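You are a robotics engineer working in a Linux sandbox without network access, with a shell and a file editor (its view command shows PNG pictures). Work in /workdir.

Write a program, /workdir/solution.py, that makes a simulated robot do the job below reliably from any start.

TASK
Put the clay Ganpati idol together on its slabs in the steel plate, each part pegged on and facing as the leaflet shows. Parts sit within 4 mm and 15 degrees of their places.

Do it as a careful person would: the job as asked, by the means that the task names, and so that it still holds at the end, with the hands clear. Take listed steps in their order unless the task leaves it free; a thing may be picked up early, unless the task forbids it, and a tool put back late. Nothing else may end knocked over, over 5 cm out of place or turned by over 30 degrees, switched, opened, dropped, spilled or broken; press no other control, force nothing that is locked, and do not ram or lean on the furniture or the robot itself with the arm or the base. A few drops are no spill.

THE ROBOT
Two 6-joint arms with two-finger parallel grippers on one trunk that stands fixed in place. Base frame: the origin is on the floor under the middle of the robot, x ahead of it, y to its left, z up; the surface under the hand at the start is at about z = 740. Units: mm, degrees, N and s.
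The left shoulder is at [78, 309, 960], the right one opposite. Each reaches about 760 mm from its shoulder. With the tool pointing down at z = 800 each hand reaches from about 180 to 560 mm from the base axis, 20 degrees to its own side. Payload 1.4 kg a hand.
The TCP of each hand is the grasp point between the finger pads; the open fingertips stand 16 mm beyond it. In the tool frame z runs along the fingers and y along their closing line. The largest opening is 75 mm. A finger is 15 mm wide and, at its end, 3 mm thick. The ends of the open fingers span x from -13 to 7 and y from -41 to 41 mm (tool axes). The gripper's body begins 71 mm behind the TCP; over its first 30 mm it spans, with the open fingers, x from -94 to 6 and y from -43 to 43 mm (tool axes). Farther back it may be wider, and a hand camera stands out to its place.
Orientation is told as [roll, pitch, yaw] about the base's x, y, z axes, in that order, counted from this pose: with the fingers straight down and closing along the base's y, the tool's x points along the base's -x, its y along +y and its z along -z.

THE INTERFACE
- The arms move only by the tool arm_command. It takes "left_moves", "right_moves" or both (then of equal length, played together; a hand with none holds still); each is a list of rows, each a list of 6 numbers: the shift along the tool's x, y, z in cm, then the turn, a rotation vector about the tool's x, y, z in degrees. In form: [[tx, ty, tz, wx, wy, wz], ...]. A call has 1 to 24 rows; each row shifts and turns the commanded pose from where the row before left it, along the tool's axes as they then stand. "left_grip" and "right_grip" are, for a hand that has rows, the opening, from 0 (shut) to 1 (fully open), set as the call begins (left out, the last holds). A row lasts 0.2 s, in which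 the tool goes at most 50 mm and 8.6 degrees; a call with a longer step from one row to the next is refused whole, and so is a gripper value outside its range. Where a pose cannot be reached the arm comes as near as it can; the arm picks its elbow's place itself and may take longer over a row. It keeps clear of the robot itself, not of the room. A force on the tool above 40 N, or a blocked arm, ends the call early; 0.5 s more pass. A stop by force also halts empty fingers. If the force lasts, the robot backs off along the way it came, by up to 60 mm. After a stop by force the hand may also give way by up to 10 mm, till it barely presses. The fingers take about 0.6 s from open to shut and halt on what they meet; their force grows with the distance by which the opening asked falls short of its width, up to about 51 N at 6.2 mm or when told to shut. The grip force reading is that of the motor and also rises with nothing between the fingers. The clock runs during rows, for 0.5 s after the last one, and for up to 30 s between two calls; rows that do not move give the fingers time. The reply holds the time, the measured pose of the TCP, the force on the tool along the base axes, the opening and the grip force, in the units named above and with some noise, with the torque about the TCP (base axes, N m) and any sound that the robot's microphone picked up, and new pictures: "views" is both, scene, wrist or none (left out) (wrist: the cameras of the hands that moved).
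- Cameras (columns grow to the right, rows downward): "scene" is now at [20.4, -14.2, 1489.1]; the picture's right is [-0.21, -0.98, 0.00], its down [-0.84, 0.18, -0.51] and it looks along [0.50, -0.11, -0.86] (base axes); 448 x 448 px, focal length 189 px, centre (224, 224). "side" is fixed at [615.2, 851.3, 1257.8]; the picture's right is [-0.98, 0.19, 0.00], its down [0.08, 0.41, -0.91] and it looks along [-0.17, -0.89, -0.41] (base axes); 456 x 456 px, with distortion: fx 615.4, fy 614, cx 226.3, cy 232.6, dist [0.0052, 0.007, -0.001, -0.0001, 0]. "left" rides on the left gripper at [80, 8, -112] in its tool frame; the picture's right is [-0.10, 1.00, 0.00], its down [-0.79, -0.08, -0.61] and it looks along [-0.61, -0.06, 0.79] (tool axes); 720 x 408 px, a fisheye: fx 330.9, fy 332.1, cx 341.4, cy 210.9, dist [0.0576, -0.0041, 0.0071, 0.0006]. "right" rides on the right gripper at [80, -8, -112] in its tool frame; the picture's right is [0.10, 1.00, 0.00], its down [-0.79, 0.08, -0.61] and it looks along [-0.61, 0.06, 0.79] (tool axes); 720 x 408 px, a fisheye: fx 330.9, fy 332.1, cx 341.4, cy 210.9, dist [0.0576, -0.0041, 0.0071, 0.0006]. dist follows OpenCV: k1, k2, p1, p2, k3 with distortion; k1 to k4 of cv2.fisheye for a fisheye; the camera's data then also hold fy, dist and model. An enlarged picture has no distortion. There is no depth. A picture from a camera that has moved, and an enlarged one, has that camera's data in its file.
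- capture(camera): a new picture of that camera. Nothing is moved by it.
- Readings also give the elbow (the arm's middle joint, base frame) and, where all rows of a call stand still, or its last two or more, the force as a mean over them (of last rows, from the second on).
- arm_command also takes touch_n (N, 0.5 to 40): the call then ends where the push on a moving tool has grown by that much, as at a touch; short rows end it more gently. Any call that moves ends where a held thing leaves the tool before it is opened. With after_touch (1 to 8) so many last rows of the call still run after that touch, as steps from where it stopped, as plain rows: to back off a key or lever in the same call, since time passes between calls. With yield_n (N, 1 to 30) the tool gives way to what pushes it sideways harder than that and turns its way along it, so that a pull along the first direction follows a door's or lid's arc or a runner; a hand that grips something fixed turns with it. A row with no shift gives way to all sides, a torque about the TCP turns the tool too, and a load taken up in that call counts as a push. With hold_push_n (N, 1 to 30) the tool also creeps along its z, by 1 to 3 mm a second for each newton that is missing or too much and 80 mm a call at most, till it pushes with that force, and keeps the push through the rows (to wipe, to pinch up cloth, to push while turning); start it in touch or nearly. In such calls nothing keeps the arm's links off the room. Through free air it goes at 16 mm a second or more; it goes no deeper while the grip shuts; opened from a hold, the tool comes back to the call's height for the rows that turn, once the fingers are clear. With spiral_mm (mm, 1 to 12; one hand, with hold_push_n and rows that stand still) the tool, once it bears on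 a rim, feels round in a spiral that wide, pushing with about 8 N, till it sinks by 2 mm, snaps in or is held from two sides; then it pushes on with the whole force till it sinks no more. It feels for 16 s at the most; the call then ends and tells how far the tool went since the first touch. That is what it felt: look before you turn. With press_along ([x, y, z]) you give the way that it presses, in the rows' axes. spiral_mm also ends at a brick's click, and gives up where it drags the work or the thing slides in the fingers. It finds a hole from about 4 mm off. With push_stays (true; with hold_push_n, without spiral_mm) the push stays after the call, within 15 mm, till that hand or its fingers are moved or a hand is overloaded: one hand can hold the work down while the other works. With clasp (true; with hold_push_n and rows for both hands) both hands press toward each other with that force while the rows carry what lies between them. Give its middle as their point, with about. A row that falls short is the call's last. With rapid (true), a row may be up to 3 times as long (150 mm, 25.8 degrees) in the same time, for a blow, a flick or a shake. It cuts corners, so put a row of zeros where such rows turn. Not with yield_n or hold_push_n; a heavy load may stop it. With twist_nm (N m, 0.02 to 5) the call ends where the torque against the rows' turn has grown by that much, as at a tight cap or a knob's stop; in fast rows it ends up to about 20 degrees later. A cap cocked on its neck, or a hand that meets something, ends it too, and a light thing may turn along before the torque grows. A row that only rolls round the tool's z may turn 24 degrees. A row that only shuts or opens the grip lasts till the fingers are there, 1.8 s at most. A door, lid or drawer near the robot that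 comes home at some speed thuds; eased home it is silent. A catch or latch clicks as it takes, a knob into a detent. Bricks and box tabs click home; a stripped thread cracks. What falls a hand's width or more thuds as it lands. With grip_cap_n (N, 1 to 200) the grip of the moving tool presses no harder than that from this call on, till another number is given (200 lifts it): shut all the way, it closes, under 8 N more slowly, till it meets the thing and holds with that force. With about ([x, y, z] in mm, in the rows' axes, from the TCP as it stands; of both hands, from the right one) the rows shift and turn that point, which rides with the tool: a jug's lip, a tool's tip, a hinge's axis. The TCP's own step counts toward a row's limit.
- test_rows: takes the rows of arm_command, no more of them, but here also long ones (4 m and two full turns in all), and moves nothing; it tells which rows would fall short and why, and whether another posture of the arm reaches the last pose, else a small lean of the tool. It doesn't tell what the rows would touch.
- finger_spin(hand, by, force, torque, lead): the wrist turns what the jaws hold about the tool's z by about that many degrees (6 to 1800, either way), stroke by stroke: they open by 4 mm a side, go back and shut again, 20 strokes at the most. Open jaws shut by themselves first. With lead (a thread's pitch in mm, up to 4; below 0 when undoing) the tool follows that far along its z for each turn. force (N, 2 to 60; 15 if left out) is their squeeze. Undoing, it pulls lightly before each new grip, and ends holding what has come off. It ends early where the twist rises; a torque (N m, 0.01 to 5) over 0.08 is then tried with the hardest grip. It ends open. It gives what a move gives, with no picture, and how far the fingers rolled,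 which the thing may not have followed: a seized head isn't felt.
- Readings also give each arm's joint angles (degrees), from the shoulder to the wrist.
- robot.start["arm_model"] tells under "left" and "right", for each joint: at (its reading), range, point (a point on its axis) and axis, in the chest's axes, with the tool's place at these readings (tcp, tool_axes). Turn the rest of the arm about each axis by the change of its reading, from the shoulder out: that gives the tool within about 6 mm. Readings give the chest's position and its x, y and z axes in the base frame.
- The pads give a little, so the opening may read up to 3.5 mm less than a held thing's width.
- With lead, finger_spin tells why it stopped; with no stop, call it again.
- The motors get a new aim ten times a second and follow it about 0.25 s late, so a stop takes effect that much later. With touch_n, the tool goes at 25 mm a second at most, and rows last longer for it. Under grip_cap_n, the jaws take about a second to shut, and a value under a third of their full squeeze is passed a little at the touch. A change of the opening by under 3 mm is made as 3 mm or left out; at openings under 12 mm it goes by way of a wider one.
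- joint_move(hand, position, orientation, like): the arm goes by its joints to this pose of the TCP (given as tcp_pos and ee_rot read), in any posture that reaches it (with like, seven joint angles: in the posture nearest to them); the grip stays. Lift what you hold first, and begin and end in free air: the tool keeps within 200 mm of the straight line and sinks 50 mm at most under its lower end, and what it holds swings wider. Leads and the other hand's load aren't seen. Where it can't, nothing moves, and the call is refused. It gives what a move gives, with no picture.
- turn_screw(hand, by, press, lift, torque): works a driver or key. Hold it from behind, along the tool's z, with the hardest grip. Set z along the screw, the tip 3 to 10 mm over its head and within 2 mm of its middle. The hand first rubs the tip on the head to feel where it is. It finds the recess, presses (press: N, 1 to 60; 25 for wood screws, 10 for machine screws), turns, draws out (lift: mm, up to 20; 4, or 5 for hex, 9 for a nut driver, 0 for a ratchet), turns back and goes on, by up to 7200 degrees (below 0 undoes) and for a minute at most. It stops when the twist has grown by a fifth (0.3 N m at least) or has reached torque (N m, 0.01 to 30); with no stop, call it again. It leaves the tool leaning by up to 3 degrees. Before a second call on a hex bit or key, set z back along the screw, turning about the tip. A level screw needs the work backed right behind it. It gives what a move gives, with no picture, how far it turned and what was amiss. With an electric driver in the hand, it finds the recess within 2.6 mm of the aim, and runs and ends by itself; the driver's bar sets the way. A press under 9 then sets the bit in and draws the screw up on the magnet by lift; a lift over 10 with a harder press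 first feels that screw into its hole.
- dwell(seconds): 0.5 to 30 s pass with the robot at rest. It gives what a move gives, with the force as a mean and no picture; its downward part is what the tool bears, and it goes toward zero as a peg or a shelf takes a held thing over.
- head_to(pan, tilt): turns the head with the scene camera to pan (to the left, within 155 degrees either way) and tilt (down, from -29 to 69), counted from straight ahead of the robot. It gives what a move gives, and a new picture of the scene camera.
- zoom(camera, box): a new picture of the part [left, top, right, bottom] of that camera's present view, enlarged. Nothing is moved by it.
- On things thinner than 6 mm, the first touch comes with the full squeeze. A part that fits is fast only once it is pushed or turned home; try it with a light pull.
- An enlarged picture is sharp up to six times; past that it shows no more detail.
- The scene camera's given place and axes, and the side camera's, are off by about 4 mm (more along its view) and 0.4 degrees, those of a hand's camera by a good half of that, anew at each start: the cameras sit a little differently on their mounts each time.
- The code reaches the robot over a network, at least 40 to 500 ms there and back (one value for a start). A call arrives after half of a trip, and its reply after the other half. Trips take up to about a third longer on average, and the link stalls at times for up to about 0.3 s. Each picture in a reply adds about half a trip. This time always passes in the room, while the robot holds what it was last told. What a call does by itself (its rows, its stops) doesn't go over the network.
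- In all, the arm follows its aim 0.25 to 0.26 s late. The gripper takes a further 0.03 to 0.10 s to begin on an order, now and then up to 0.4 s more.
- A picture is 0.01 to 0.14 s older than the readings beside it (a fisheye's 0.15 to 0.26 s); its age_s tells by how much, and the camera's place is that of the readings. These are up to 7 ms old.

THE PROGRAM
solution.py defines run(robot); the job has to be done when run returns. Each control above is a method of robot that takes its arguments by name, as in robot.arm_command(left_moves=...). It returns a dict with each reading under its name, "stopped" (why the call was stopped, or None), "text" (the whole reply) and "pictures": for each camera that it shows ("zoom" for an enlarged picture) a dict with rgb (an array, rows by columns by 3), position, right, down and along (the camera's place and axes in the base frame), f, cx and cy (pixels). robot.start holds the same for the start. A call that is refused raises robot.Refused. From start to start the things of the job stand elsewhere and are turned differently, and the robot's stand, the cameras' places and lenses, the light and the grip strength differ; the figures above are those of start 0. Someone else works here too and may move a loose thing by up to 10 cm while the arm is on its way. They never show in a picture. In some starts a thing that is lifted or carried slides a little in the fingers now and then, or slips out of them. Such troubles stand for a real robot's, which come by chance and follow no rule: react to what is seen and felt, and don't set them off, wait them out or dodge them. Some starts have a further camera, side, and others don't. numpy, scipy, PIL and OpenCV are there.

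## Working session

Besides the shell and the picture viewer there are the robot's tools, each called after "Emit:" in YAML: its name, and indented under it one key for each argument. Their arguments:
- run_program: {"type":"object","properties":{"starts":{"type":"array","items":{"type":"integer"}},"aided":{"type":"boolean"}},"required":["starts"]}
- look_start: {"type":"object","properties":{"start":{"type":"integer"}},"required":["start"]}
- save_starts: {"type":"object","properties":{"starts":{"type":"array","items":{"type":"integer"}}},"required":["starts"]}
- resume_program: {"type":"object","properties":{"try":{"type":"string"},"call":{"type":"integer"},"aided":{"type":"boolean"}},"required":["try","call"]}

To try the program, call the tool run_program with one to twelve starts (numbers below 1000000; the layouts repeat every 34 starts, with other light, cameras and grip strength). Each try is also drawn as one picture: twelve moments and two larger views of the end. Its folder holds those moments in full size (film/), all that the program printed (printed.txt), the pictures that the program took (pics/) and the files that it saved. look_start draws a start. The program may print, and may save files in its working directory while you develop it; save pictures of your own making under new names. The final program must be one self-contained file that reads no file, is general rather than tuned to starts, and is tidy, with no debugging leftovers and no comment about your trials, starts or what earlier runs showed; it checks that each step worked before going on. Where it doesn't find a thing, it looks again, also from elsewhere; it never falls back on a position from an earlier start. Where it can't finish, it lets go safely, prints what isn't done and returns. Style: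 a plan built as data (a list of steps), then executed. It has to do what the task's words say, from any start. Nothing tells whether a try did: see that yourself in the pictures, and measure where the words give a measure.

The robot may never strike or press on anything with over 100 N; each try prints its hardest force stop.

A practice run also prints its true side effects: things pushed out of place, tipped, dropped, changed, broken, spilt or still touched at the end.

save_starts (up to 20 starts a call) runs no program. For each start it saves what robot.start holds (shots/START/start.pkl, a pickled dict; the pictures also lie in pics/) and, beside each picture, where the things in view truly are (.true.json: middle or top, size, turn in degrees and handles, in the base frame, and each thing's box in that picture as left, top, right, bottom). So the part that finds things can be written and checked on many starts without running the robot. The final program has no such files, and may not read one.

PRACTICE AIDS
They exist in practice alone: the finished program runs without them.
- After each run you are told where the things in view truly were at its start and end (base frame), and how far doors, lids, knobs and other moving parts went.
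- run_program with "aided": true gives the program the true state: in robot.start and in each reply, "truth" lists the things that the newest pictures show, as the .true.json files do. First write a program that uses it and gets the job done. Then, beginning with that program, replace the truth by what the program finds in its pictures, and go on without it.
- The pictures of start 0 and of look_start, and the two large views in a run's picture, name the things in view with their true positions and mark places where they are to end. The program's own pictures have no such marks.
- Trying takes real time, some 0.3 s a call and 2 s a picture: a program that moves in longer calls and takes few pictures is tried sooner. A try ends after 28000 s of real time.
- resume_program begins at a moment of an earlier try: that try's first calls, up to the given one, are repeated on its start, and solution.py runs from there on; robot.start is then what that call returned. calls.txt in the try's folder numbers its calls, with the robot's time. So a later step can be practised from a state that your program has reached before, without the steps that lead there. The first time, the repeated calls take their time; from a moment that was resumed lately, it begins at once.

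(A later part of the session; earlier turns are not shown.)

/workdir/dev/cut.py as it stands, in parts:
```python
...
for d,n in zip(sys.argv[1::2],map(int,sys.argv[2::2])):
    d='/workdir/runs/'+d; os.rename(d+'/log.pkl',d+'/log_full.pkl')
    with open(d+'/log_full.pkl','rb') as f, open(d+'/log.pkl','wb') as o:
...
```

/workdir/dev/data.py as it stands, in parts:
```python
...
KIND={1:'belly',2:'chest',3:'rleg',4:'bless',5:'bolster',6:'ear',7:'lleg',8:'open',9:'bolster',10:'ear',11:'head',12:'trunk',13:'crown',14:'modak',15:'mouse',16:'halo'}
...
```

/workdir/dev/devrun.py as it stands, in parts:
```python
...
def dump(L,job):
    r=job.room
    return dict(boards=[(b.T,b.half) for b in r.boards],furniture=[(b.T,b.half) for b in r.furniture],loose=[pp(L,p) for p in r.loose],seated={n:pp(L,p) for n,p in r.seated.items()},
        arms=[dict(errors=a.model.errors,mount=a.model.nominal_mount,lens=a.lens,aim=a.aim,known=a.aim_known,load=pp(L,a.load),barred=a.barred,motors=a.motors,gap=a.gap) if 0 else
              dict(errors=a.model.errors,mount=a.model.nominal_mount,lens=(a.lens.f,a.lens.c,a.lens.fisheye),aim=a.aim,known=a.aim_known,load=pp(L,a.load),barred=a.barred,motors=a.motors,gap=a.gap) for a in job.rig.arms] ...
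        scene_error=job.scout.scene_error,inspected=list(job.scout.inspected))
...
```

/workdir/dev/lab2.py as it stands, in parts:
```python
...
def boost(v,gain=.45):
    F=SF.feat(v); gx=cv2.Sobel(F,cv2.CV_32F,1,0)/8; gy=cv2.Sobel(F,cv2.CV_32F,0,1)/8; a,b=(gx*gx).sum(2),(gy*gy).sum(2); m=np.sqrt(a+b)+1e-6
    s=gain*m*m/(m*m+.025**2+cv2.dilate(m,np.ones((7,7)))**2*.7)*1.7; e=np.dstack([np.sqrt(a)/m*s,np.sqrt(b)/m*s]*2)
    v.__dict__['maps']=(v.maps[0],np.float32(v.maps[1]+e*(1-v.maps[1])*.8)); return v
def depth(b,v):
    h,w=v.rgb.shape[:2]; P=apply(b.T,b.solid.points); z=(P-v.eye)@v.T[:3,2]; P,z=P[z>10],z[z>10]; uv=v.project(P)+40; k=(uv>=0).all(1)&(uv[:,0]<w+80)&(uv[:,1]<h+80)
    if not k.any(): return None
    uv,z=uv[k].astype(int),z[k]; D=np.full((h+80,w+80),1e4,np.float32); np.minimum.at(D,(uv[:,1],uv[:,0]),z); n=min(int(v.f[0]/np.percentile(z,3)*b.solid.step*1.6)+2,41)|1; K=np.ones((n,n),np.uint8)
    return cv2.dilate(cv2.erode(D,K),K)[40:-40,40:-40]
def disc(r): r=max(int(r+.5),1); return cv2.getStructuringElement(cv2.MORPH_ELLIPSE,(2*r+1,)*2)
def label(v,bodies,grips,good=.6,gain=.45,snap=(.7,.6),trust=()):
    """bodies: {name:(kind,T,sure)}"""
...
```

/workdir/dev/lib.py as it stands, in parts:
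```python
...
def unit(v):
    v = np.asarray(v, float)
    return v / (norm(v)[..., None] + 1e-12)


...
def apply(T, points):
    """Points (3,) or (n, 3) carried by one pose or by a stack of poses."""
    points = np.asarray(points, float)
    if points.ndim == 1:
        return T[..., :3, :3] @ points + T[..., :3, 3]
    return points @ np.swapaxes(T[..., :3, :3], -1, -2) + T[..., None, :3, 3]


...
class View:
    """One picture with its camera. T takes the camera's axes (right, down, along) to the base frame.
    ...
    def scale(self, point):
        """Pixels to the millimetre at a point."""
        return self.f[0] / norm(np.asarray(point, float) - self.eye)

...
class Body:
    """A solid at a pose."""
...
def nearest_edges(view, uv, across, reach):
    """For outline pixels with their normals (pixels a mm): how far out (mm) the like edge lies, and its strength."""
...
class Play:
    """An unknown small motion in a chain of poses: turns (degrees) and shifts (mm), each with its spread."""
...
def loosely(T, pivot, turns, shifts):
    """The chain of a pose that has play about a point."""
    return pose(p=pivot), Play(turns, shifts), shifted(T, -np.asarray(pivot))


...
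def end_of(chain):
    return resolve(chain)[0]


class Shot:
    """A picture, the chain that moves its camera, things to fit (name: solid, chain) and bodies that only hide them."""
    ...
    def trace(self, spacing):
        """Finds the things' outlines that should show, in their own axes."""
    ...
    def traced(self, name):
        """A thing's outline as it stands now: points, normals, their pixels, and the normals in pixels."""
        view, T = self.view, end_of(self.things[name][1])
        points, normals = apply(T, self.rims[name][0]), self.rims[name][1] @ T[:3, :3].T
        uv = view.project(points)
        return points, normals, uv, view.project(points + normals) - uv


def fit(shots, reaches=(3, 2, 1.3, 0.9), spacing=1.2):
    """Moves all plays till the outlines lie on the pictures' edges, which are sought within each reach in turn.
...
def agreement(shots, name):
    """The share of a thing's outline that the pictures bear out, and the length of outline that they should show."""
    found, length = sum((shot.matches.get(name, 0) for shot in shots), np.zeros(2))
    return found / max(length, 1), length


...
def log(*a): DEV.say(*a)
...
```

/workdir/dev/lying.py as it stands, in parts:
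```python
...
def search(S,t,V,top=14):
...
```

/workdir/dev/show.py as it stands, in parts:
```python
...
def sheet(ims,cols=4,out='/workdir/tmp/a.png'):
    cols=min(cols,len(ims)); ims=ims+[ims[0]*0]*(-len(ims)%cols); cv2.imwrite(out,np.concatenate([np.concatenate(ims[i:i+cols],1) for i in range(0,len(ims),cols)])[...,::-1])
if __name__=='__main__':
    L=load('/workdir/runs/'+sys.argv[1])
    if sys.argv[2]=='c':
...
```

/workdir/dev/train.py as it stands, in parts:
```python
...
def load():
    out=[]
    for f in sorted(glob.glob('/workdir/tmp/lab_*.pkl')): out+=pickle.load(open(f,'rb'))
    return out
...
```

```bash
cd /workdir && cat src/44_outlines.py src/46_fit.py dev/lab2.py dev/train.py dev/pack.py; ls -la tmp/lab_* tmp/net*
```

```text
# ======================================================================== clay and its outlines in a picture

LAYERS = ((4, 12), (12, 12), (12, 16), (16, 16), (16, 24), (24, 24), (24, 24), (24, 24), (24, 24), (24, 16), (16, 12),
          (12, 12), (12, 5))


@functools.cache
def filters():
    numbers = np.frombuffer(lzma.decompress(base64.b85decode(''.join(WEIGHTS.split()))), np.int8) / np.float32(64)
    pieces = np.split(numbers, np.cumsum([n for ins, outs in LAYERS for n in (9 * ins * outs, outs)]))
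    return [(w.reshape(3, len(b), -1), b[:, None, None]) for w, b in zip(pieces[:-1:2], pieces[1::2])]


def clay_maps(rgb):
    """A small U-Net's five maps: clay, and outlines of clay or pegs that face right, down, left and up."""
    def layer(x):
        weights, bias = next(stack)
        rows, stride = x.shape[1], x.shape[2] + 2
        flat = np.pad(x, ((0, 0), (1, 2), (1, 1))).reshape(len(x), -1)
        taps = np.concatenate([flat[:, k:k + (rows + 2) * stride] for k in range(3)])
        y = sum(weights[k] @ taps[:, k * stride:(k + rows) * stride] for k in range(3))
        return y.reshape(-1, rows, stride)[..., :-2] + bias

    def bent(x, layers=1):
        for _ in range(layers):
            x = layer(x)
            x = np.maximum(x, x / 10)
        return x

    def halve(x):
        return (x[:, ::2, ::2] + x[:, 1::2, ::2] + x[:, ::2, 1::2] + x[:, 1::2, 1::2]) / 4

    stack, (height, width) = iter(filters()), rgb.shape[:2]
    r, g, b = np.log(np.pad(np.moveaxis(rgb, 2, 0), ((0, 0), (0, -height % 16), (0, -width % 16)), 'edge')
                     + np.float32(12))
    light = (r + g + b) / 3
    levels = [bent(np.stack([1.5 * (light - 4.6), 3 * (r - b) - 1, 4 * (r + b - 2 * g),
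                             8 * (light - cv2.GaussianBlur(light, (0, 0), 3))]), 2)]
    for layers in (2, 2, 1, 1):
        levels.append(bent(halve(levels[-1]), layers))
    x = levels.pop()
    while levels:
        x = bent(levels.pop() + x.repeat(2, 1).repeat(2, 2))
    return np.moveaxis(expit(layer(x))[:, :height, :width], 0, 2)


def facings(ways):
    """How much directions in a picture face right, down, left and up."""
    ways = unit(ways)
    return np.maximum(np.concatenate([ways, -ways], -1), 0)


def sample(image, uv):
    """A picture's values at pixels (m, n, 2); nothing beyond its edges."""
    return cv2.remap(image, (uv - 0.5).astype(np.float32), None, cv2.INTER_LINEAR)


def nearest_edges(view, uv, across, reach):
    """For outline pixels with their normals (pixels a mm): how far out (mm) the like edge lies, and its strength."""
    fine = 0.5 / norm(across).mean()
    out = np.arange(-np.ceil(2.5 * reach / fine) - 2, np.ceil(2.5 * reach / fine) + 3) * fine
    answer = np.einsum('ijk,ik->ij', sample(view.edges, uv[:, None] + across[:, None] * out[:, None]), facings(across))
    answer = ndimage.gaussian_filter1d(answer, 1.2)
    before, here, after = answer[:, :-2], answer[:, 1:-1], answer[:, 2:]
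    worth = (here >= before) * (here > after) * np.sqrt(here) * np.exp(-0.5 * (out[1:-1] / reach) ** 2)
    best = np.arange(len(uv)), worth.argmax(1)
    between_samples = (before - after)[best] / np.minimum((before - 2 * here + after)[best], -1e-6) / 2
    return (out[1:-1][best[1]] + fine * np.clip(between_samples, -0.5, 0.5),
            np.clip(here[best] * 2.5 - 0.15, 0, 1) * (worth[best] > 0.01))
# ======================================================================== fitting solids to pictures

class Play:
    """An unknown small motion in a chain of poses: turns (degrees) and shifts (mm), each with its spread."""

    def __init__(self, turns, shifts):
        self.spread = np.r_[np.broadcast_to(turns, 3), np.broadcast_to(shifts, 3)] + 1e-3
        self.x = np.zeros(6)


def loosely(T, pivot, turns, shifts):
    """The chain of a pose that has play about a point."""
    return pose(p=pivot), Play(turns, shifts), shifted(T, -np.asarray(pivot))


def resolve(chain):
    """The pose at a chain's end, and its plays with their frames."""
    T, plays = np.eye(4), []
    for link in chain:
        if isinstance(link, Play):
            plays.append((link, T @ pose(p=link.x[3:])))
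            link = nudge(link.x)
        T = T @ link
    return T, plays


def end_of(chain):
    return resolve(chain)[0]


class Shot:
    """A picture, the chain that moves its camera, things to fit (name: solid, chain) and bodies that only hide them."""

    def __init__(self, view, camera, things, blockers=()):
        self.maps, self.picture = view.maps, view
        self.camera, self.things, self.blockers = camera or (view.T,), things, [*blockers, *view.hidden_by]
        self.rims, self.matches = {}, {}

    @property
    def view(self):
        return self.picture.at(end_of(self.camera))

    def trace(self, spacing):
        """Finds the things' outlines that should show, in their own axes."""
        view, self.rims = self.view, {}
        bodies = {name: Body(solid, end_of(chain)) for name, (solid, chain) in self.things.items()}
        for name, body in bodies.items():
            if view.shows(view.project(body.centre), -1.3 * body.solid.radius * view.scale(body.centre)):
                points, normals = body.rim(view.eye, [*bodies.values(), *self.blockers], spacing, view)
                if len(points) > 3:
                    self.rims[name] = apply(inv(body.T), points), normals @ body.T[:3, :3]

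    def traced(self, name):
        """A thing's outline as it stands now: points, normals, their pixels, and the normals in pixels."""
        view, T = self.view, end_of(self.things[name][1])
        points, normals = apply(T, self.rims[name][0]), self.rims[name][1] @ T[:3, :3].T
        uv = view.project(points)
        return points, normals, uv, view.project(points + normals) - uv


def fit(shots, reaches=(3, 2, 1.3, 0.9), spacing=1.2):
    """Moves all plays till the outlines lie on the pictures' edges, which are sought within each reach in turn.

    Each outline may also swell a little, so that the look of a thing's size says little about its distance."""
    chains = [chain for shot in shots for chain in (shot.camera, *(chain for _, chain in shot.things.values()))]
    plays = list(dict.fromkeys(link for chain in chains for link in chain if isinstance(link, Play)))
    columns = {play: slice(6 * k, 6 * k + 6) for k, play in enumerate(plays)}
    outlines = [(shot, name) for shot in shots for name in shot.things]
    swelling = {outline: 6 * len(plays) + k for k, outline in enumerate(outlines)}
    stiffness = np.r_[np.concatenate([play.spread for play in plays]), np.full(len(outlines), 0.2)] ** -2
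    for k, reach in enumerate(reaches):
        slopes, misses, weights = [np.zeros((0, len(stiffness)))], [[]], [[]]
        for shot in shots:
            if k % 2 == 0:
                shot.trace(spacing)
            shot.matches = {}
            for name in shot.rims:
                points, normals, uv, across = shot.traced(name)
                miss, strength = nearest_edges(shot.picture, uv, across, reach)
                slope = np.zeros((len(points), len(stiffness)))
                slope[:, swelling[shot, name]] = 1
                for sign, chain in ((1, shot.things[name][1]), (-1, shot.camera)):
                    for play, F in resolve(chain)[1]:
                        lever = np.radians(np.cross(points - F[:3, 3], normals))
                        slope[:, columns[play]] += sign * np.c_[lever @ F[:3, :3], normals @ F[:3, :3]]
                agrees = np.minimum(2 * strength, 1) * np.exp(-(miss / 0.9) ** 4)
                shot.matches[name] = spacing * np.array([agrees.sum(), len(points)])
                slopes.append(slope)
                misses.append(miss)
                weights.append(strength * spacing / (1 + spacing * strength.sum() / 250))
        J, miss, weight = map(np.concatenate, (slopes, misses, weights))
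        x, step = np.concatenate([*(play.x for play in plays), np.zeros(len(outlines))]), np.zeros(len(stiffness))
        for scale in np.array([0.8, 0.5, 0.35]) * reach:
            weighted = J.T * (weight / 4 / (scale ** 2 + (miss - J @ step) ** 2))
            step = np.linalg.solve(weighted @ J + np.diag(stiffness), weighted @ miss - stiffness * x)
        for play in plays:
            play.x = play.x + step[columns[play]]


def agreement(shots, name):
    """The share of a thing's outline that the pictures bear out, and the length of outline that they should show."""
    found, length = sum((shot.matches.get(name, 0) for shot in shots), np.zeros(2))
    return found / max(length, 1), length


def slide(shots, play, reach):
    """Tries shifts of a play up to reach (mm along each axis) and keeps the one that suits the pictures best."""
    fine = max(np.max(reach) / 6, 1.0)
    shifts = np.stack(np.meshgrid(*(fine * np.arange(-n, n + 1) for n in np.rint(np.broadcast_to(reach, 3) / fine))), -1)
    shifts = shifts.reshape(-1, 3)
    worth = -3 * norm(shifts / np.maximum(reach, 1)) ** 2
    for shot in shots:
        shot.trace(3.0)
        blurred = None
        for name in shot.rims:
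            moved = [F for link, F in resolve(shot.things[name][1])[1] if link is play]
            seen_from = [F for link, F in resolve(shot.camera)[1] if link is play]
            if len(moved) != len(seen_from):
                points, _, _, across = shot.traced(name)
                if blurred is None:
                    blur = 0.55 * fine * norm(across).mean()
                    blurred = np.sqrt(cv2.GaussianBlur(shot.picture.edges, (0, 0), blur) * np.hypot(1, blur / 1.5))
                by = shifts @ (moved[0] if moved else -seen_from[0])[:3, :3].T
                worth += 3 * np.einsum('ijk,jk->i', sample(blurred, shot.view.project(points + by[:, None])),
                                       facings(across))
    play.x[3:] += shifts[worth.argmax()]


# ======================================================================== searching a picture for a solid

CELLS = 13


@functools.cache
def silhouettes(solid):
    """A solid seen from all sides: its axes in the camera's, and its outline's points, normals, length and area."""
    sides = np.arange(190) + 0.5
    axes, points, normals, lengths, areas = [], [], [], [], []
    spacing = solid.radius / 16
    for way in bearing(137.508 * sides, np.degrees(np.arcsin(2 * sides / len(sides) - 1))):
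        R = frame(way, Z)
        rim, facing = solid.rim(solid.centre - 500 * way, spacing)
        rim = (rim - solid.centre) @ R
        rim = rim[:, :2] * 500 / (500 + rim[:, 2:])
        chosen = np.linspace(0, len(rim) - 1, 40).astype(int)
        axes.append(R.T)
        points.append(rim[chosen])
        normals.append((facing[chosen] @ R)[:, :2])
        lengths.append(len(rim) * spacing)
        areas.append(len(np.unique(np.rint(solid.points @ R[:, :2] / 1.2) @ [1, 1009])) * 1.44)
    rolls = rot(Z, np.arange(0, 360, 15))
    flat = np.swapaxes(rolls[:, None, :2, :2], -1, -2)
    return ((rolls[:, None] @ axes).reshape(-1, 3, 3), np.float32(points @ flat).reshape(-1, 40, 2),
            np.float32(normals @ flat).reshape(-1, 40, 2), np.tile(lengths, len(rolls)), np.tile(areas, len(rolls)))


def likenesses(solid, view, scale, region, areas):
    """How well the solid's outlines of an area within two bounds suit a region: worth, axes and best pixel of each."""
    axes, points, normals, lengths, area = silhouettes(solid)
    wanted = (area > areas[0]) & (area < areas[1])
    if not wanted.any():
        return np.zeros(0), axes[:0], np.zeros((0, 2))
    cell, side = solid.radius / CELLS, 2 * CELLS + 3
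    size = tuple(np.rint(np.array(region.shape[::-1]) / scale / cell).astype(int))
    near = cv2.dilate(np.uint8(region), None, iterations=int(2 * scale) + 1)
    edges = cv2.resize(view.edges * near[..., None], size, interpolation=cv2.INTER_AREA)
    edges = np.sqrt(np.minimum(cv2.GaussianBlur(edges, (0, 0), 0.7) * cell * scale * 0.8, 1))
    inside = cv2.resize(np.float32(region), size, interpolation=cv2.INTER_AREA)
    fill = cv2.GaussianBlur(inside, (0, 0), CELLS / 2, borderType=cv2.BORDER_CONSTANT)
    rows, columns = np.nonzero(fill > 0.72 * fill.max())
    windows = np.lib.stride_tricks.sliding_window_view(np.pad(edges, [(CELLS + 1,) * 2] * 2 + [(0, 0)]), (side,) * 2, (0, 1))
    u, v = np.moveaxis(np.rint(points[wanted] / cell).astype(int) + CELLS + 1, -1, 0)
    channel = np.where(normals[wanted] > 0, [0, 1], [2, 3])
    probes = sparse.csr_matrix((abs(normals[wanted]).ravel(), (channel * side ** 2 + (v * side + u)[..., None]).ravel(),
                                80 * np.arange(len(u) + 1)), (len(u), 4 * side ** 2))
    answers = probes @ np.ascontiguousarray(windows[rows, columns].reshape(len(rows), -1).T) / 40
    best = answers.argmax(1)
    return ((answers.max(1) - 0.3) * lengths[wanted], view.T[:3, :3] @ axes[wanted],
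            (np.c_[columns[best], rows[best]] + 0.5) * region.shape[::-1] / size)
"""Labels from pictures with roughly known bodies, using the fit of the program (net + plain gradients)."""
import sys,os; sys.path.insert(0,'/workdir/dev')
from data import *
import shapefit as SF, lib
import hashlib
def solids():
    key='/workdir/tmp/sol_%s.pkl'%hashlib.md5((open(SF.SRC).read()+open('/workdir/src/40_solids.py').read()).encode()).hexdigest()[:8]
    if os.path.exists(key): return pickle.load(open(key,'rb'))
    S={k:Solid(getattr(lib,SF.NAME[k]),*SF.box(k),step=1. if k=='halo' else .7,margin=4) for k in SF.NAME}
    S['slabs']=Solid(slabs,(-102,-92,0),(102,84,40),1.,4); S['finger']=Solid(finger,(-95,0,-63),(8,23,17),1.); S['wrist']=Solid(wrist,(-96,-45,-190),(106,45,-60),2.)
    S['palm']=Solid(palm_,(-96,-45,-90),(8,45,-60),1.); os.system('rm -f /workdir/tmp/sol_*.pkl'); pickle.dump(S,open(key,'wb')); return S
def palm_(p): return block(p,(-44,0,-74),(50,44,12),2)
import lab2 as _self; palm_=_self.palm_ if __name__=='__main__' else palm_
SOL=solids()
def grippers(G,eye):
    out=[]
    for T,gap in G:
        out+=[Body(SOL['finger'],T@pose(np.diag([1,sg,1]),(0,sg*gap/2,0))) for sg in(1,-1)]; w=Body(SOL['wrist'],T); out.append(Body(SOL['palm'],T) if w.distance(eye[None])[0]<5 else w)
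    return out
def scaled(v,k):
    if k>=1: return View(v.rgb,v.T,v.f,v.c)
    n=int(round(v.rgb.shape[0]*k)); k=n/v.rgb.shape[0]; return View(cv2.resize(v.rgb,None,fx=k,fy=k,interpolation=cv2.INTER_AREA),v.T,v.f*k,v.c*k)
def boost(v,gain=.45):
    F=SF.feat(v); gx=cv2.Sobel(F,cv2.CV_32F,1,0)/8; gy=cv2.Sobel(F,cv2.CV_32F,0,1)/8; a,b=(gx*gx).sum(2),(gy*gy).sum(2); m=np.sqrt(a+b)+1e-6
    s=gain*m*m/(m*m+.025**2+cv2.dilate(m,np.ones((7,7)))**2*.7)*1.7; e=np.dstack([np.sqrt(a)/m*s,np.sqrt(b)/m*s]*2)
    v.__dict__['maps']=(v.maps[0],np.float32(v.maps[1]+e*(1-v.maps[1])*.8)); return v
def depth(b,v):
    h,w=v.rgb.shape[:2]; P=apply(b.T,b.solid.points); z=(P-v.eye)@v.T[:3,2]; P,z=P[z>10],z[z>10]; uv=v.project(P)+40; k=(uv>=0).all(1)&(uv[:,0]<w+80)&(uv[:,1]<h+80)
    if not k.any(): return None
    uv,z=uv[k].astype(int),z[k]; D=np.full((h+80,w+80),1e4,np.float32); np.minimum.at(D,(uv[:,1],uv[:,0]),z); n=min(int(v.f[0]/np.percentile(z,3)*b.solid.step*1.6)+2,41)|1; K=np.ones((n,n),np.uint8)
    return cv2.dilate(cv2.erode(D,K),K)[40:-40,40:-40]
def disc(r): r=max(int(r+.5),1); return cv2.getStructuringElement(cv2.MORPH_ELLIPSE,(2*r+1,)*2)
def label(v,bodies,grips,good=.6,gain=.45,snap=(.7,.6),trust=()):
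    """bodies: {name:(kind,T,sure)}"""
    rgb=v.rgb; boost(v,gain); block_=grippers(grips,v.eye); th={}
    for n,(k,T,sure) in bodies.items():
        c=apply(T,SOL[k].centre); far=v.scale(c)<.9; th[n]=(SOL[k],loosely(T,c,*((0,0) if far or not sure else (.15,.6) if k=='slabs' else snap if sure==2 else (.7,1.5))))
    sh=Shot(v,(v.T,Play(.05,.4)),th,block_); fit([sh],(2.5,1.6,1.1,.9)); v=sh.view; sh.trace(.4); mask=np.zeros(rgb.shape[:2],np.uint8); Zb=np.full(mask.shape,1e4,np.float32); who=mask.copy(); unk=mask.copy(); pts=[np.zeros((0,5))]; Q={}
    for n,(k,T,sure) in bodies.items():
        b=Body(SOL[k],end_of(th[n][1]))
        if (b.centre-v.eye)@v.T[:3,2]<0: continue
        D=depth(b,v)
        if D is None: continue
        q,ln=agreement([sh],n); sc=v.scale(b.centre); ok=sure and sc>.9 and (q>(good if k!='slabs' else good-.1) or (n in trust and q>good-.25) or (sure==2 and ln<25)); Q[n]=round(q,2)
        if ok:
            who[D<Zb]=1; Zb=np.minimum(Zb,D)
            if n in sh.rims: _,_,uv,d=sh.traced(n); pts.append(np.c_[uv,unit(d),np.full(len(uv),.3 if k=='slabs' else 3 if n in trust else 1)])
        else: unk|=cv2.dilate(np.uint8(D<np.minimum(Zb+30,9e3)),disc((4 if sure else 12)*sc))
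    for b in block_:
        D=depth(b,v)
        if D is not None: who[D<Zb]=2; Zb=np.minimum(Zb,D)
    cl=np.uint8(who==1); mask[cv2.dilate(cl,disc(1))>0]=2; mask[cv2.erode(cl,disc(1))>0]=1; g=np.uint8(who==2)
    mask[(cv2.dilate(g,disc(6))>0)&(cv2.dilate(cl,disc(6))>0)]=2; mask[(unk>0)&(cv2.erode(g,disc(12))==0)]=6
    pts=np.concatenate(pts).astype(np.float32)
    return dict(jpg=cv2.imencode('.jpg',rgb,[cv2.IMWRITE_JPEG_QUALITY,95,cv2.IMWRITE_JPEG_SAMPLING_FACTOR,cv2.IMWRITE_JPEG_SAMPLING_FACTOR_444])[1],mask=cv2.imencode('.png',mask)[1],pts=pts[:,:4].copy(),w=pts[:,4].copy(),q=Q,h='hand')
def draw(sh,names=None,size=None):
    im=sh.picture.rgb.copy(); k=(size or im.shape[1])/im.shape[1]; im=cv2.resize(im,None,fx=k,fy=k,interpolation=cv2.INTER_AREA if k<1 else cv2.INTER_LINEAR)
    for n in sh.rims:
        if names is None or n in names:
            _,_,uv,d=sh.traced(n); m,s=nearest_edges(sh.picture,uv,d,.9)
            for p,a in zip(uv,(s>.2)&(abs(m)<.8)): cv2.circle(im,tuple((p*k*16-8).astype(int)),11,(0,255,0) if a else (255,0,0),-1,cv2.LINE_AA,4)
    return im
"""python train.py iterations lr [init.pkl] -> tmp/net.pkl ; trains on tmp/lab_*.pkl"""
import os; os.environ['OMP_NUM_THREADS']='1'; os.environ['OPENBLAS_NUM_THREADS']='1'
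import numpy as np,cv2,pickle,glob,sys,time,multiprocessing as mp
cv2.setNumThreads(1)
F=np.float32; S=96
LAY=[(4,12),(12,12),(12,16),(16,16),(16,24),(24,24),(24,24),(24,24),(24,24),(24,16),(16,12),(12,12),(12,5)]
def features(rgb):
    L=np.log(rgb.astype(F)+12); r,g,b=np.moveaxis(L,-1,0); lum=(r+g+b)/3
    return np.stack([1.5*(lum-4.6),3*(r-b)-1,4*(r+b-2*g),8*(lum-cv2.GaussianBlur(lum,(0,0),3))])
OFFS=np.stack(np.meshgrid(np.arange(-4,5),np.arange(-4,5)),-1).reshape(-1,2); OFFS=OFFS[(OFFS**2).sum(1)<=17]
GRID=np.stack(np.meshgrid(np.arange(S),np.arange(S)),-1).astype(F)-S/2
def cut(L,im,m,g):
    P=L['pts']; H,W=m.shape; u=g.random()
    if len(P) and u<.72:
        w=L.get('w'); c=P[g.integers(len(P)) if w is None else g.choice(len(P),p=w/w.sum()),:2]+g.normal(0,18,2)
    else: c=g.uniform(0,1,2)*[W,H]
    c=np.clip(c,30,[W-30,H-30]); k=np.exp(g.uniform(*np.log([.85,1.35] if L['h']=='scene' else [.55,1.12]))); a=g.uniform(0,6.3)
    R=np.array([[np.cos(a),-np.sin(a)],[np.sin(a),np.cos(a)]])*[g.choice([-1,1]),1]; A=R*k; t=S/2-A@c
    M=np.c_[A,t-.5+A@[.5,.5]]; M2=np.c_[2*A,2*t-.5+2*A@[.5,.5]]
    x=cv2.resize(cv2.warpAffine(im,M2,(2*S,2*S),flags=cv2.INTER_LINEAR,borderMode=cv2.BORDER_REFLECT),(S,S),interpolation=cv2.INTER_AREA).astype(F)
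    y=cv2.warpAffine(m,M,(S,S),flags=cv2.INTER_NEAREST,borderValue=6); p=P[:,:2]@A.T+t; n=P[:,2:]@R.T; ok=(abs(p-S/2)<S/2+3).all(1); return x,y,p[ok],n[ok]
def patch(L,im,m,g):
    x,y,p,n=cut(L,im,m,g); E=np.zeros((4,S*S),F)
    if len(p):
        q=p.astype(int)[:,None]+OFFS; d=q+.5-p[:,None]; dn=(d*n[:,None]).sum(2); dt2=(d*d).sum(2)-dn*dn; v=(np.exp(-dn*dn/2/1.2**2-np.maximum(dt2-2.,0)/2.5)).astype(F); ok=((q>=0)&(q<S)).all(2)
        for ax in(0,1): np.maximum.at(E.reshape(-1),(((ax+2*(n[:,ax]<0))*S*S)[:,None]+q[...,1]*S+q[...,0])[ok],(v*abs(n[:,ax,None]).astype(F))[ok])
    x=x/255
    if g.random()<.25:
        a=g.uniform(0,6.3); s=GRID@F([np.cos(a),np.sin(a)])+F(g.normal(0,25)); s=s if g.random()<.5 else F(g.uniform(5,40))-abs(s); s=1/(1+np.exp(np.clip(-s/F(g.uniform(.8,6)),-20,20)))
        gain=np.exp(g.uniform(.25,.7))*F([1.07,1,.9]); x=x*(1+s[...,None]*(gain-1).astype(F))/F(g.uniform(1,1.4))
    lum=x.mean(2,keepdims=True); x=np.maximum(lum+(x-lum)*F(np.exp(g.normal(0,.12))),0)
    x=(x/.4)**F(np.exp(g.normal(0,.1)))*.4*np.exp(g.normal(0,.17)+g.normal(0,.02,3)+g.normal(0,.035)*np.array([1,0,-1])).astype(F)
    if g.random()<.35: x=cv2.GaussianBlur(x,(0,0),g.uniform(.4,1.1))
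    x=x*255
    if g.random()<.5: x=x+cv2.GaussianBlur(g.standard_normal((S,S,3),F),(0,0),g.uniform(.3,1))*F(g.uniform(0,4))
    return features(np.clip(x,0,255).round()),np.concatenate([(y==1)[None],E.reshape(4,S,S)]).astype(F),y
def load():
    out=[]
    for f in sorted(glob.glob('/workdir/tmp/lab_*.pkl')): out+=pickle.load(open(f,'rb'))
    return out
def batches(seed,B=8):
    D=load(); g=np.random.default_rng(seed); w=np.array([L.get('weight',2.5 if L['h']=='scene' else 1.) for L in D]); pool=[]
    while True:
        while len(pool)<300:
            L=D[g.choice(len(D),p=w/w.sum())]; im=cv2.imdecode(L['jpg'],1); m=cv2.imdecode(L['mask'],0)
            pool+=[p for p in (patch(L,im,m,g) for _ in range(4)) if (p[2]==6).mean()<.6]
        b=[pool.pop(g.integers(len(pool))) for _ in range(B)]; yield np.stack([p[0] for p in b],1),np.stack([p[1] for p in b],1),np.stack([p[2] for p in b])
def taps(x):
    C,B,H,W=x.shape; Wp=W+1; N=B*(H+1)*Wp; t=np.zeros((3,C,N+2*Wp),F); t[1,:,Wp:Wp+N].reshape(C,B,H+1,Wp)[:,:,:H,:W]=x
    t[0,:,1:]=t[1,:,:-1]; t[2,:,:-1]=t[1,:,1:]; return t.reshape(3*C,-1),N,Wp
def gemm(w,t,N,Wp,shape):
    y=w[0]@t[:,:N]; y+=w[1]@t[:,Wp:Wp+N]; y+=w[2]@t[:,2*Wp:]; _,B,H,W=shape; return y.reshape(-1,B,H+1,Wp)[:,:,:H,:W]
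def pool(x): a=x[:,:,::2]+x[:,:,1::2]; return a[...,::2]+a[...,1::2]
def up(x): return x.repeat(2,3).repeat(2,2)
def net(P,x,grad=None):
    K={}
    def conv(i,x):
        w,b=P[2*i],P[2*i+1]; t,N,Wp=taps(x); y=gemm(w.reshape(3,len(b),-1),t,N,Wp,x.shape)+b[:,None,None,None]
        if i<12: y=np.maximum(y,F(.1)*y)
        K[i]=t,y; return y
    a=conv(1,conv(0,x)); b=conv(3,conv(2,pool(a)*F(.25))); c=conv(5,conv(4,pool(b)*F(.25))); d=conv(6,pool(c)*F(.25)); e=conv(7,pool(d)*F(.25))
    y=conv(12,conv(11,a+up(conv(10,b+up(conv(9,c+up(conv(8,d+up(e)))))))))
    if grad is None: return y
    G=[None]*26
    def back(i,g):
        t,y=K.pop(i); w=P[2*i]
        if i<12: g=g*((y>0)*F(.9)+F(.1))
        tg,N,Wp=taps(g); O=len(g); gf=tg[O:2*O,Wp:Wp+N]; G[2*i]=np.stack([gf@t[:,k*Wp:k*Wp+N].T for k in range(3)]).reshape(w.shape); G[2*i+1]=gf.sum(1)
        if i: return gemm(np.ascontiguousarray(w[::-1,:,::-1].transpose(0,3,2,1)).reshape(3,w.shape[3],-1),tg,N,Wp,g.shape)
    g,loss=grad(y); ga=back(11,back(12,g)); gb=back(10,pool(ga)); gc=back(9,pool(gb)); gd=back(8,pool(gc))
    gd=gd+up(back(7,pool(gd))*F(.25)); gc=gc+up(back(6,gd)*F(.25)); gb=gb+up(back(4,back(5,gc))*F(.25)); ga=ga+up(back(2,back(3,gb))*F(.25)); back(0,back(1,ga)); return G,loss
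def infer(P,rgb):
    h,w=rgb.shape[:2]; x=np.pad(features(rgb),((0,0),(0,-h%16),(0,-w%16)),'edge'); return 1/(1+np.exp(-np.clip(net(P,x[:,None])[:,0,:h,:w],-20,20)))
def feed(q,seed):
    for b in batches(seed): q.put(b)
STEP=F(1/64)
def quant(P): return [np.clip(np.rint(p/STEP),-127,127)*STEP for p in P]
if __name__=='__main__':
    n,lr=int(sys.argv[1]),float(sys.argv[2]); g=np.random.default_rng(0); P=[]
    for i,o in LAY: P+=[(g.normal(size=(3,o,3,i))*np.sqrt(1.3/9/i)).astype(F),np.zeros(o,F)]
    P[24]*=.3; P[25][:]=[-1,-1.9,-1.9,-1.9,-1.9]
    if len(sys.argv)>3: P=pickle.load(open(sys.argv[3],'rb'))
    if os.environ.get('ONE'): src=batches(int(time.time())); get=lambda:next(src)
    else: q=mp.Queue(4); mp.Process(target=feed,args=(q,int(time.time())),daemon=True).start(); get=q.get
    M=[p*0 for p in P]; V=[p*0 for p in P]; acc=[]; t0=time.time()
    for it in range(1,n+1):
        x,t,m=get(); w=np.concatenate([(m<2)[None]*F(1),np.broadcast_to((m!=6)*F(3),(4,)+m.shape)])/F(m.size)
        def grad(y):
            p=1/(1+np.exp(-np.clip(y,-20,20))); e=(p-t)*w
            return e,([(abs(e[0])).sum(),(e[1:]*(p-t)[1:]).sum()/((w[1:]*t[1:]**2).sum()+1e-3)] if it%5==0 else None)
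        G,loss=net(quant(P) if it>.85*n else P,x,grad)
        if loss: acc.append(loss)
        r=lr*min(it/100,1,.01+1.3*(1-it/n)); gn=np.sqrt(sum((a*a).sum() for a in G)); avg=gn if it==1 else .98*avg+.02*min(gn,2*avg); sc=F(min(1,1.5*avg/gn))
        for k,p in enumerate(P):
            a=G[k]*sc; M[k]=.92*M[k]+.08*a
            if p.ndim>1 and 0<k<24:
                u=(.92*M[k]+.08*a).transpose(1,0,2,3).reshape(p.shape[1],-1); U,_,Vt=np.linalg.svd(u,full_matrices=False); u=(U@Vt).reshape(p.shape[1],3,3,-1).transpose(1,0,2,3); p*=F(1-r*.03); p-=F(r)*u
            else: V[k]=.99*V[k]+.01*a*a; p-=F(r*.2)*M[k]/(np.sqrt(V[k]/(1-.99**it))+1e-9); np.clip(p,-1.98,1.98,out=p)
        if it%max(n//20,1)==0: print(it,'%.0fs'%(time.time()-t0),np.mean(acc,0).round(4),flush=True); acc=[]; pickle.dump(P,open('/workdir/tmp/net.pkl','wb'))
import pickle,lzma,base64,numpy as np,sys,textwrap
P=pickle.load(open(sys.argv[1] if len(sys.argv)>1 else '/workdir/tmp/net.pkl','rb'))
q=np.concatenate([np.clip(np.rint(p*64),-127,127).astype(np.int8).ravel() for p in P])
t=base64.b85encode(lzma.compress(q.tobytes(),filters=[dict(id=lzma.FILTER_LZMA2,lc=0,lp=0,pb=0,dict_size=65536)])).decode()
open('/workdir/src/99_weights.py','w').write('# ======================================================================== the U-Net\'s weights, as packed 64ths\n\nWEIGHTS = """\n'+'\n'.join(t[i:i+120] for i in range(0,len(t),120))+'\n"""\n')
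print(len(q),len(t),q.std())
-rw-r--r-- 1 agent agent 15155503 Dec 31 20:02 tmp/lab_007_0.pkl
-rw-r--r-- 1 agent agent 14617724 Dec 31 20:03 tmp/lab_007_1.pkl
-rw-r--r-- 1 agent agent 17179392 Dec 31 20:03 tmp/lab_007_10.pkl
-rw-r--r-- 1 agent agent 13495255 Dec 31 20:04 tmp/lab_007_14.pkl
-rw-r--r-- 1 agent agent 13995670 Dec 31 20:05 tmp/lab_007_15.pkl
-rw-r--r-- 1 agent agent 17116492 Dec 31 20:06 tmp/lab_007_17.pkl
-rw-r--r-- 1 agent agent 15171340 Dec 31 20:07 tmp/lab_007_19.pkl
-rw-r--r-- 1 agent agent 16347201 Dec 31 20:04 tmp/lab_007_3.pkl
-rw-r--r-- 1 agent agent 16468926 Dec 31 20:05 tmp/lab_007_4.pkl
-rw-r--r-- 1 agent agent 17157494 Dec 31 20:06 tmp/lab_007_5.pkl
-rw-r--r-- 1 agent agent 15819071 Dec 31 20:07 tmp/lab_007_6.pkl
-rw-r--r-- 1 agent agent 15669993 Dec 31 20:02 tmp/lab_007_7.pkl
-rw-r--r-- 1 agent agent  3918021 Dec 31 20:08 tmp/lab_010_13.pkl
-rw-r--r-- 1 agent agent  3776819 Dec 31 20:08 tmp/lab_010_5.pkl
-rw-r--r-- 1 agent agent  3861302 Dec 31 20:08 tmp/lab_010_9.pkl
-rw-r--r-- 1 agent agent  1993557 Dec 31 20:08 tmp/lab_012_13.pkl
-rw-r--r-- 1 agent agent  1783959 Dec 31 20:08 tmp/lab_012_5.pkl
-rw-r--r-- 1 agent agent  2558209 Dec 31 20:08 tmp/lab_012_9.pkl
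-rw-r--r-- 1 agent agent   149822 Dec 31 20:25 tmp/net.pkl
-rw-r--r-- 1 agent agent   149822 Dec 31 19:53 tmp/net1.pkl
```

```bash
cd /workdir
cat > dev/lab017.py <<'E'
"""python dev/lab017.py run lastcall [show]: labels from the shots that a run logged"""
import sys,os; sys.path.insert(0,'/workdir/dev')
from lab2 import *
import lib
def sol(k): return getattr(lib,k).solid
def label2(v,bodies,hands,gain=.45):
    """bodies: {name:(KIND,T,least share or None, weight)}"""
    rgb=v.rgb; n0=v.maps; th={}; block_=[Body(sol(k),T) for k,T in hands]
    plain=Shot(v,(),{n:(sol(k),(T,)) for n,(k,T,least,w) in bodies.items() if least is not None},block_); plain.trace(1.2); Q0={}
    for n in plain.rims:
        _,_,uv,d=plain.traced(n); m,s=nearest_edges(v,uv,d,.9); Q0[n]=np.mean(np.minimum(2*s,1)*np.exp(-(m/.9)**4))
    v=boost(View(v.rgb,v.T,v.f,v.c),gain); others=[]
    for n,(k,T,least,w) in bodies.items():
        c=apply(T,sol(k).centre)
        if least is None or v.scale(c)<.9: others.append(Body(sol(k),T))
        else: th[n]=(sol(k),loosely(T,c,*((.15,.5) if k=='SLABS' else (1.2,.7))))
    if not th: return None
    sh=Shot(v,(v.T,Play(.05,.4)),th,block_+others); fit([sh],(2.2,1.6,1.1,.9)); v=sh.view; sh.trace(.4); mask=np.zeros(rgb.shape[:2],np.uint8); Zb=np.full(mask.shape,1e4,np.float32); who=mask.copy(); unk=mask.copy(); pts=[np.zeros((0,5))]; Q={}; late=[]
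    for n,(k,T,least,w) in bodies.items():
        b=Body(sol(k),end_of(th[n][1]) if n in th else T)
        if (b.centre-v.eye)@v.T[:3,2]<0: continue
        D=depth(b,v)
        if D is None: continue
        q,ln=agreement([sh],n); sc=v.scale(b.centre)
        if n in th and ln>=25: Q[n]=(k,round(Q0.get(n,0),2),round(q,2))
        if n in th and (q>least or ln<25):
            who[D<Zb]=1; Zb=np.minimum(Zb,D)
            if n in sh.rims: _,_,uv,d=sh.traced(n); pts.append(np.c_[uv,unit(d),np.full(len(uv),.15 if k=='SLABS' else w*(1.3-Q0.get(n,0)))])
        else: late.append((D,(4 if n in th else 12)*sc))
    for D,r in late: unk|=cv2.dilate(np.uint8(D<np.minimum(Zb+30,9e3)),disc(r))
    for b in block_:
        D=depth(b,v)
        if D is not None: who[D<Zb]=2; Zb=np.minimum(Zb,D)
    cl=np.uint8(who==1); mask[cv2.dilate(cl,disc(1))>0]=2; mask[cv2.erode(cl,disc(1))>0]=1; g=np.uint8(who==2)
    near=(cv2.dilate(g,disc(6))>0)&(cv2.dilate(cl,disc(6))>0); mask[near]=2; mask[(unk>0)&(cv2.erode(g,disc(12))==0)]=6
    mask[cv2.dilate(np.uint8(rgb.max(2)<3),disc(3))>0]=6
    pts=np.concatenate(pts).astype(np.float32)
    if len(pts)<20: return None
    return dict(jpg=cv2.imencode('.jpg',rgb,[cv2.IMWRITE_JPEG_QUALITY,95,cv2.IMWRITE_JPEG_SAMPLING_FACTOR,cv2.IMWRITE_JPEG_SAMPLING_FACTOR_444])[1],mask=cv2.imencode('.png',mask)[1],pts=pts[:,:4].copy(),w=pts[:,4].copy(),q=Q,h='hand')
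def entries(run,last):
    state=None; seen=[]
    with open('/workdir/runs/'+run+'/log.pkl','rb') as f:
        while True:
            try: e=pickle.load(f)
            except Exception: return
            if e['_n']>last: return
            if e['_name']=='state': state=e['state']; step=e['step']; seen=[]
            if 'shots' in e and state: yield e,state,step
def labels(run,last,first=0):
    out=[]; count=0
    for e,state,step in entries(run,last):
        if e['_n']<first: continue
        what=e['_name']; shots=e['shots'][-1:] if what=='sight' else e['shots']
        if what=='confirm' and e['share']<.7: continue
        if what=='observe' and len(shots)==2:
            count+=1
            if count%2 and len(state['seated'])<7: continue
        for s in shots:
            d=s['view']; v=View(cv2.imdecode(d['jpg'],1),d['T'],d['f'],d['c']); B={}
            for n,(k,T) in s['things'].items():
                if what=='observe': B[n]=(k,T,.3 if n!='load' else .45,2 if n in('load',step) else 1)
                else: B[n]=(k,T,.55 if what=='load' else .6,1.5)
            known=list(s['blockers'])+([(t[0],t[1]) for t in [*state['loose'],*state['seated'].values()]] if what=='load' else [])
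            for i,(k,T) in enumerate(known): B['o%d'%i]=(k,T,None,0)
            L=label2(v,B,d['hidden'])
            if L: L.update(n=e['_n'],what=what,weight={'observe':1.6 if len(shots)==2 else 4,'load':1.2}.get(what,.6)); out.append(L)
    return out
def picture(L,size=300):
    im=cv2.imdecode(L['jpg'],1); m=cv2.imdecode(L['mask'],0); k=size/im.shape[1]; im[m==6]=im[m==6]//2+np.uint8([0,0,90]); im=cv2.resize(im,(size,size),interpolation=cv2.INTER_AREA)
    for p in L['pts'][::5]: cv2.circle(im,tuple((p[:2]*k*16-8).astype(int)),9,(0,255,0),-1,cv2.LINE_AA,4)
    cv2.putText(im,'%d %s'%(L['n'],L['what']),(4,14),0,.45,(255,255,0)); return im
if __name__=='__main__':
    run=sys.argv[1]; t=time.time(); out=labels(run,int(sys.argv[2])); pickle.dump(out,open('/workdir/tmp/lab_%s.pkl'%run.replace('start',''),'wb')); print(run,len(out),'%.0fs'%(time.time()-t),flush=True)
E
cat > tmp/t1.py <<'E'
import sys; sys.path.insert(0,'/workdir/dev')
from lab017 import *
from show import sheet
t=time.time(); out=labels('017_start9',1330,1150); print(len(out),time.time()-t)
for L in out[::3]: print(L['n'],L['what'],[(k,a,b) for k,a,b in L['q'].values() if a<.6])
sheet([picture(L,370) for L in out[::max(len(out)//12,1)][:12]])
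E
python tmp/t1.py 2>&1 | sed 's/np.float64(\([-0-9.inf]*\))/\1/g' | cut -c1-200
```

```text
Traceback (most recent call last):
  File "/workdir/tmp/t1.py", line 2, in <module>
    from lab017 import *
  File "/workdir/dev/lab017.py", line 3, in <module>
    from lab2 import *
  File "/workdir/dev/lab2.py", line 14, in <module>
    SOL=solids()
  File "/workdir/dev/lab2.py", line 9, in solids
    S={k:Solid(getattr(lib,SF.NAME[k]),*SF.box(k),step=1. if k=='halo' else .7,margin=4) for k in SF.NAME}
         ~~~~~^^^^^^^^^^^^^^^^^^^^^^^^^^^^^^^^^^^^^^^^^^^^^^^^^^^^^^^^^^^^^^^^^^^^^^^^^^
TypeError: Solid.__init__() got an unexpected keyword argument 'margin'
```

View /workdir/tmp/a.png

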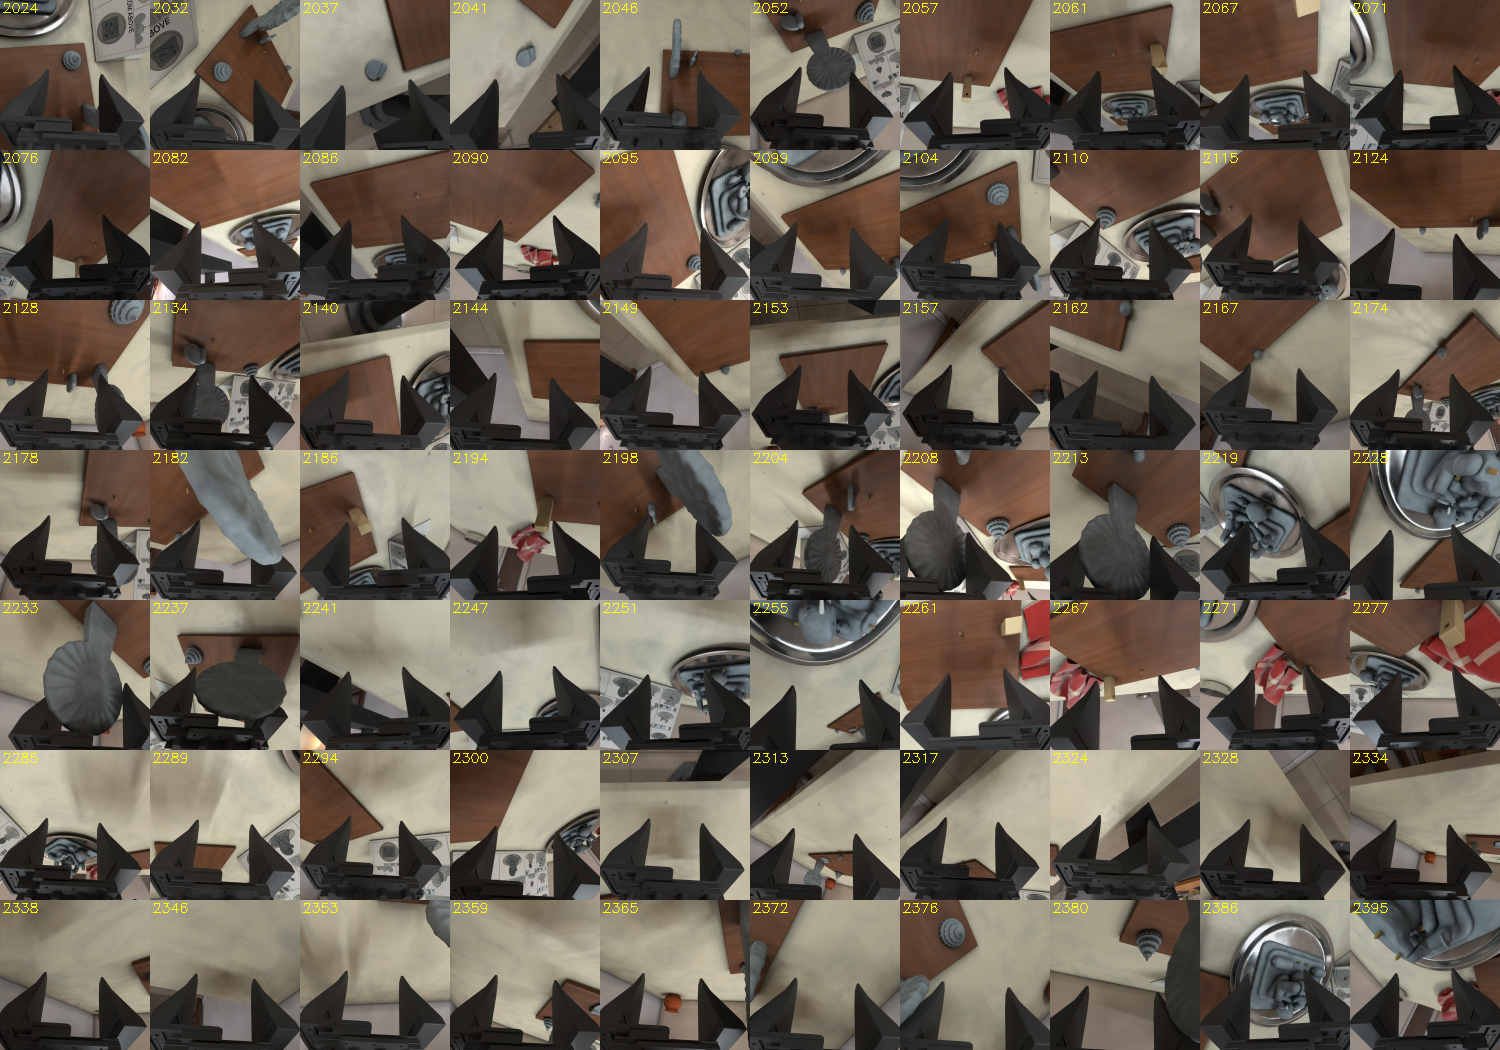

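```bash
cd /workdir && python - <<'E'
s=open('dev/lab2.py').read()
a=s.index('def boost'); b=s.index('def label(')
t=open('dev/lab017.py').read().replace("from lab2 import *\n","from data import *\n").replace("def sol(k)", s[a:b].replace('SF.feat','feat')+"def sol(k)")
import re
f=re.search(r'def feat\(.*?\n(?=def |\S)',open('dev/shapefit.py').read(),re.S).group(0); print(f)
open('dev/lab017.py','w').write(t.replace('def boost',f+'def boost'))
E
python tmp/t1.py 2>&1 | sed 's/np.float64(\([-0-9.inf]*\))/\1/g' | cut -c1-200
```

```text
def feat(v):
    L=np.log(cv2.GaussianBlur(v.rgb.astype(np.float32),(0,0),.8)+12)
    return np.dstack([L.mean(2),2.5*(L[...,0]-L[...,2]),3*(L[...,0]+L[...,2]-2*L[...,1])/2])

27 37.32985019683838
1161 load []
1177 observe [('BOLSTER', 0.36, 0.91), ('BELLY', 0.01, 0.85), ('CHEST', 0.37, 0.92), ('BLESSING_ARM', 0.48, 0.89), ('HEAD', 0.19, 0.87)]
1202 load [('HEAD', 0.41, 0.74)]
1217 observe [('RIGHT_LEG', 0.52, 0.79), ('LEFT_LEG', 0.04, 0.86), ('CHEST', 0.46, 0.9), ('OPEN_ARM', 0.4, 0.84), ('HEAD', 0.3, 0.76)]
1243 observe [('BOLSTER', 0.51, 0.68), ('RIGHT_LEG', 0.55, 0.85), ('LEFT_LEG', 0.32, 0.91), ('CHEST', 0.49, 0.87), ('BLESSING_ARM', 0.5, 0.82), ('OPEN_ARM', 0.57, 0.87), ('HEAD', 0.36, 0.75)]
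1251 observe [('BOLSTER', 0.46, 0.99), ('LEFT_LEG', 0.35, 0.84), ('CHEST', 0.54, 0.9), ('HEAD', 0.47, 0.87)]
1282 observe [('BOLSTER', 0.51, 0.63), ('LEFT_LEG', 0.34, 0.92), ('CHEST', 0.5, 0.84), ('BLESSING_ARM', 0.51, 0.82), ('HEAD', 0.39, 0.65)]
1310 observe [('BELLY', 0.58, 0.8), ('LEFT_LEG', 0.41, 0.61), ('MOUSE', 0.52, 0.76)]
1323 confirm []
```

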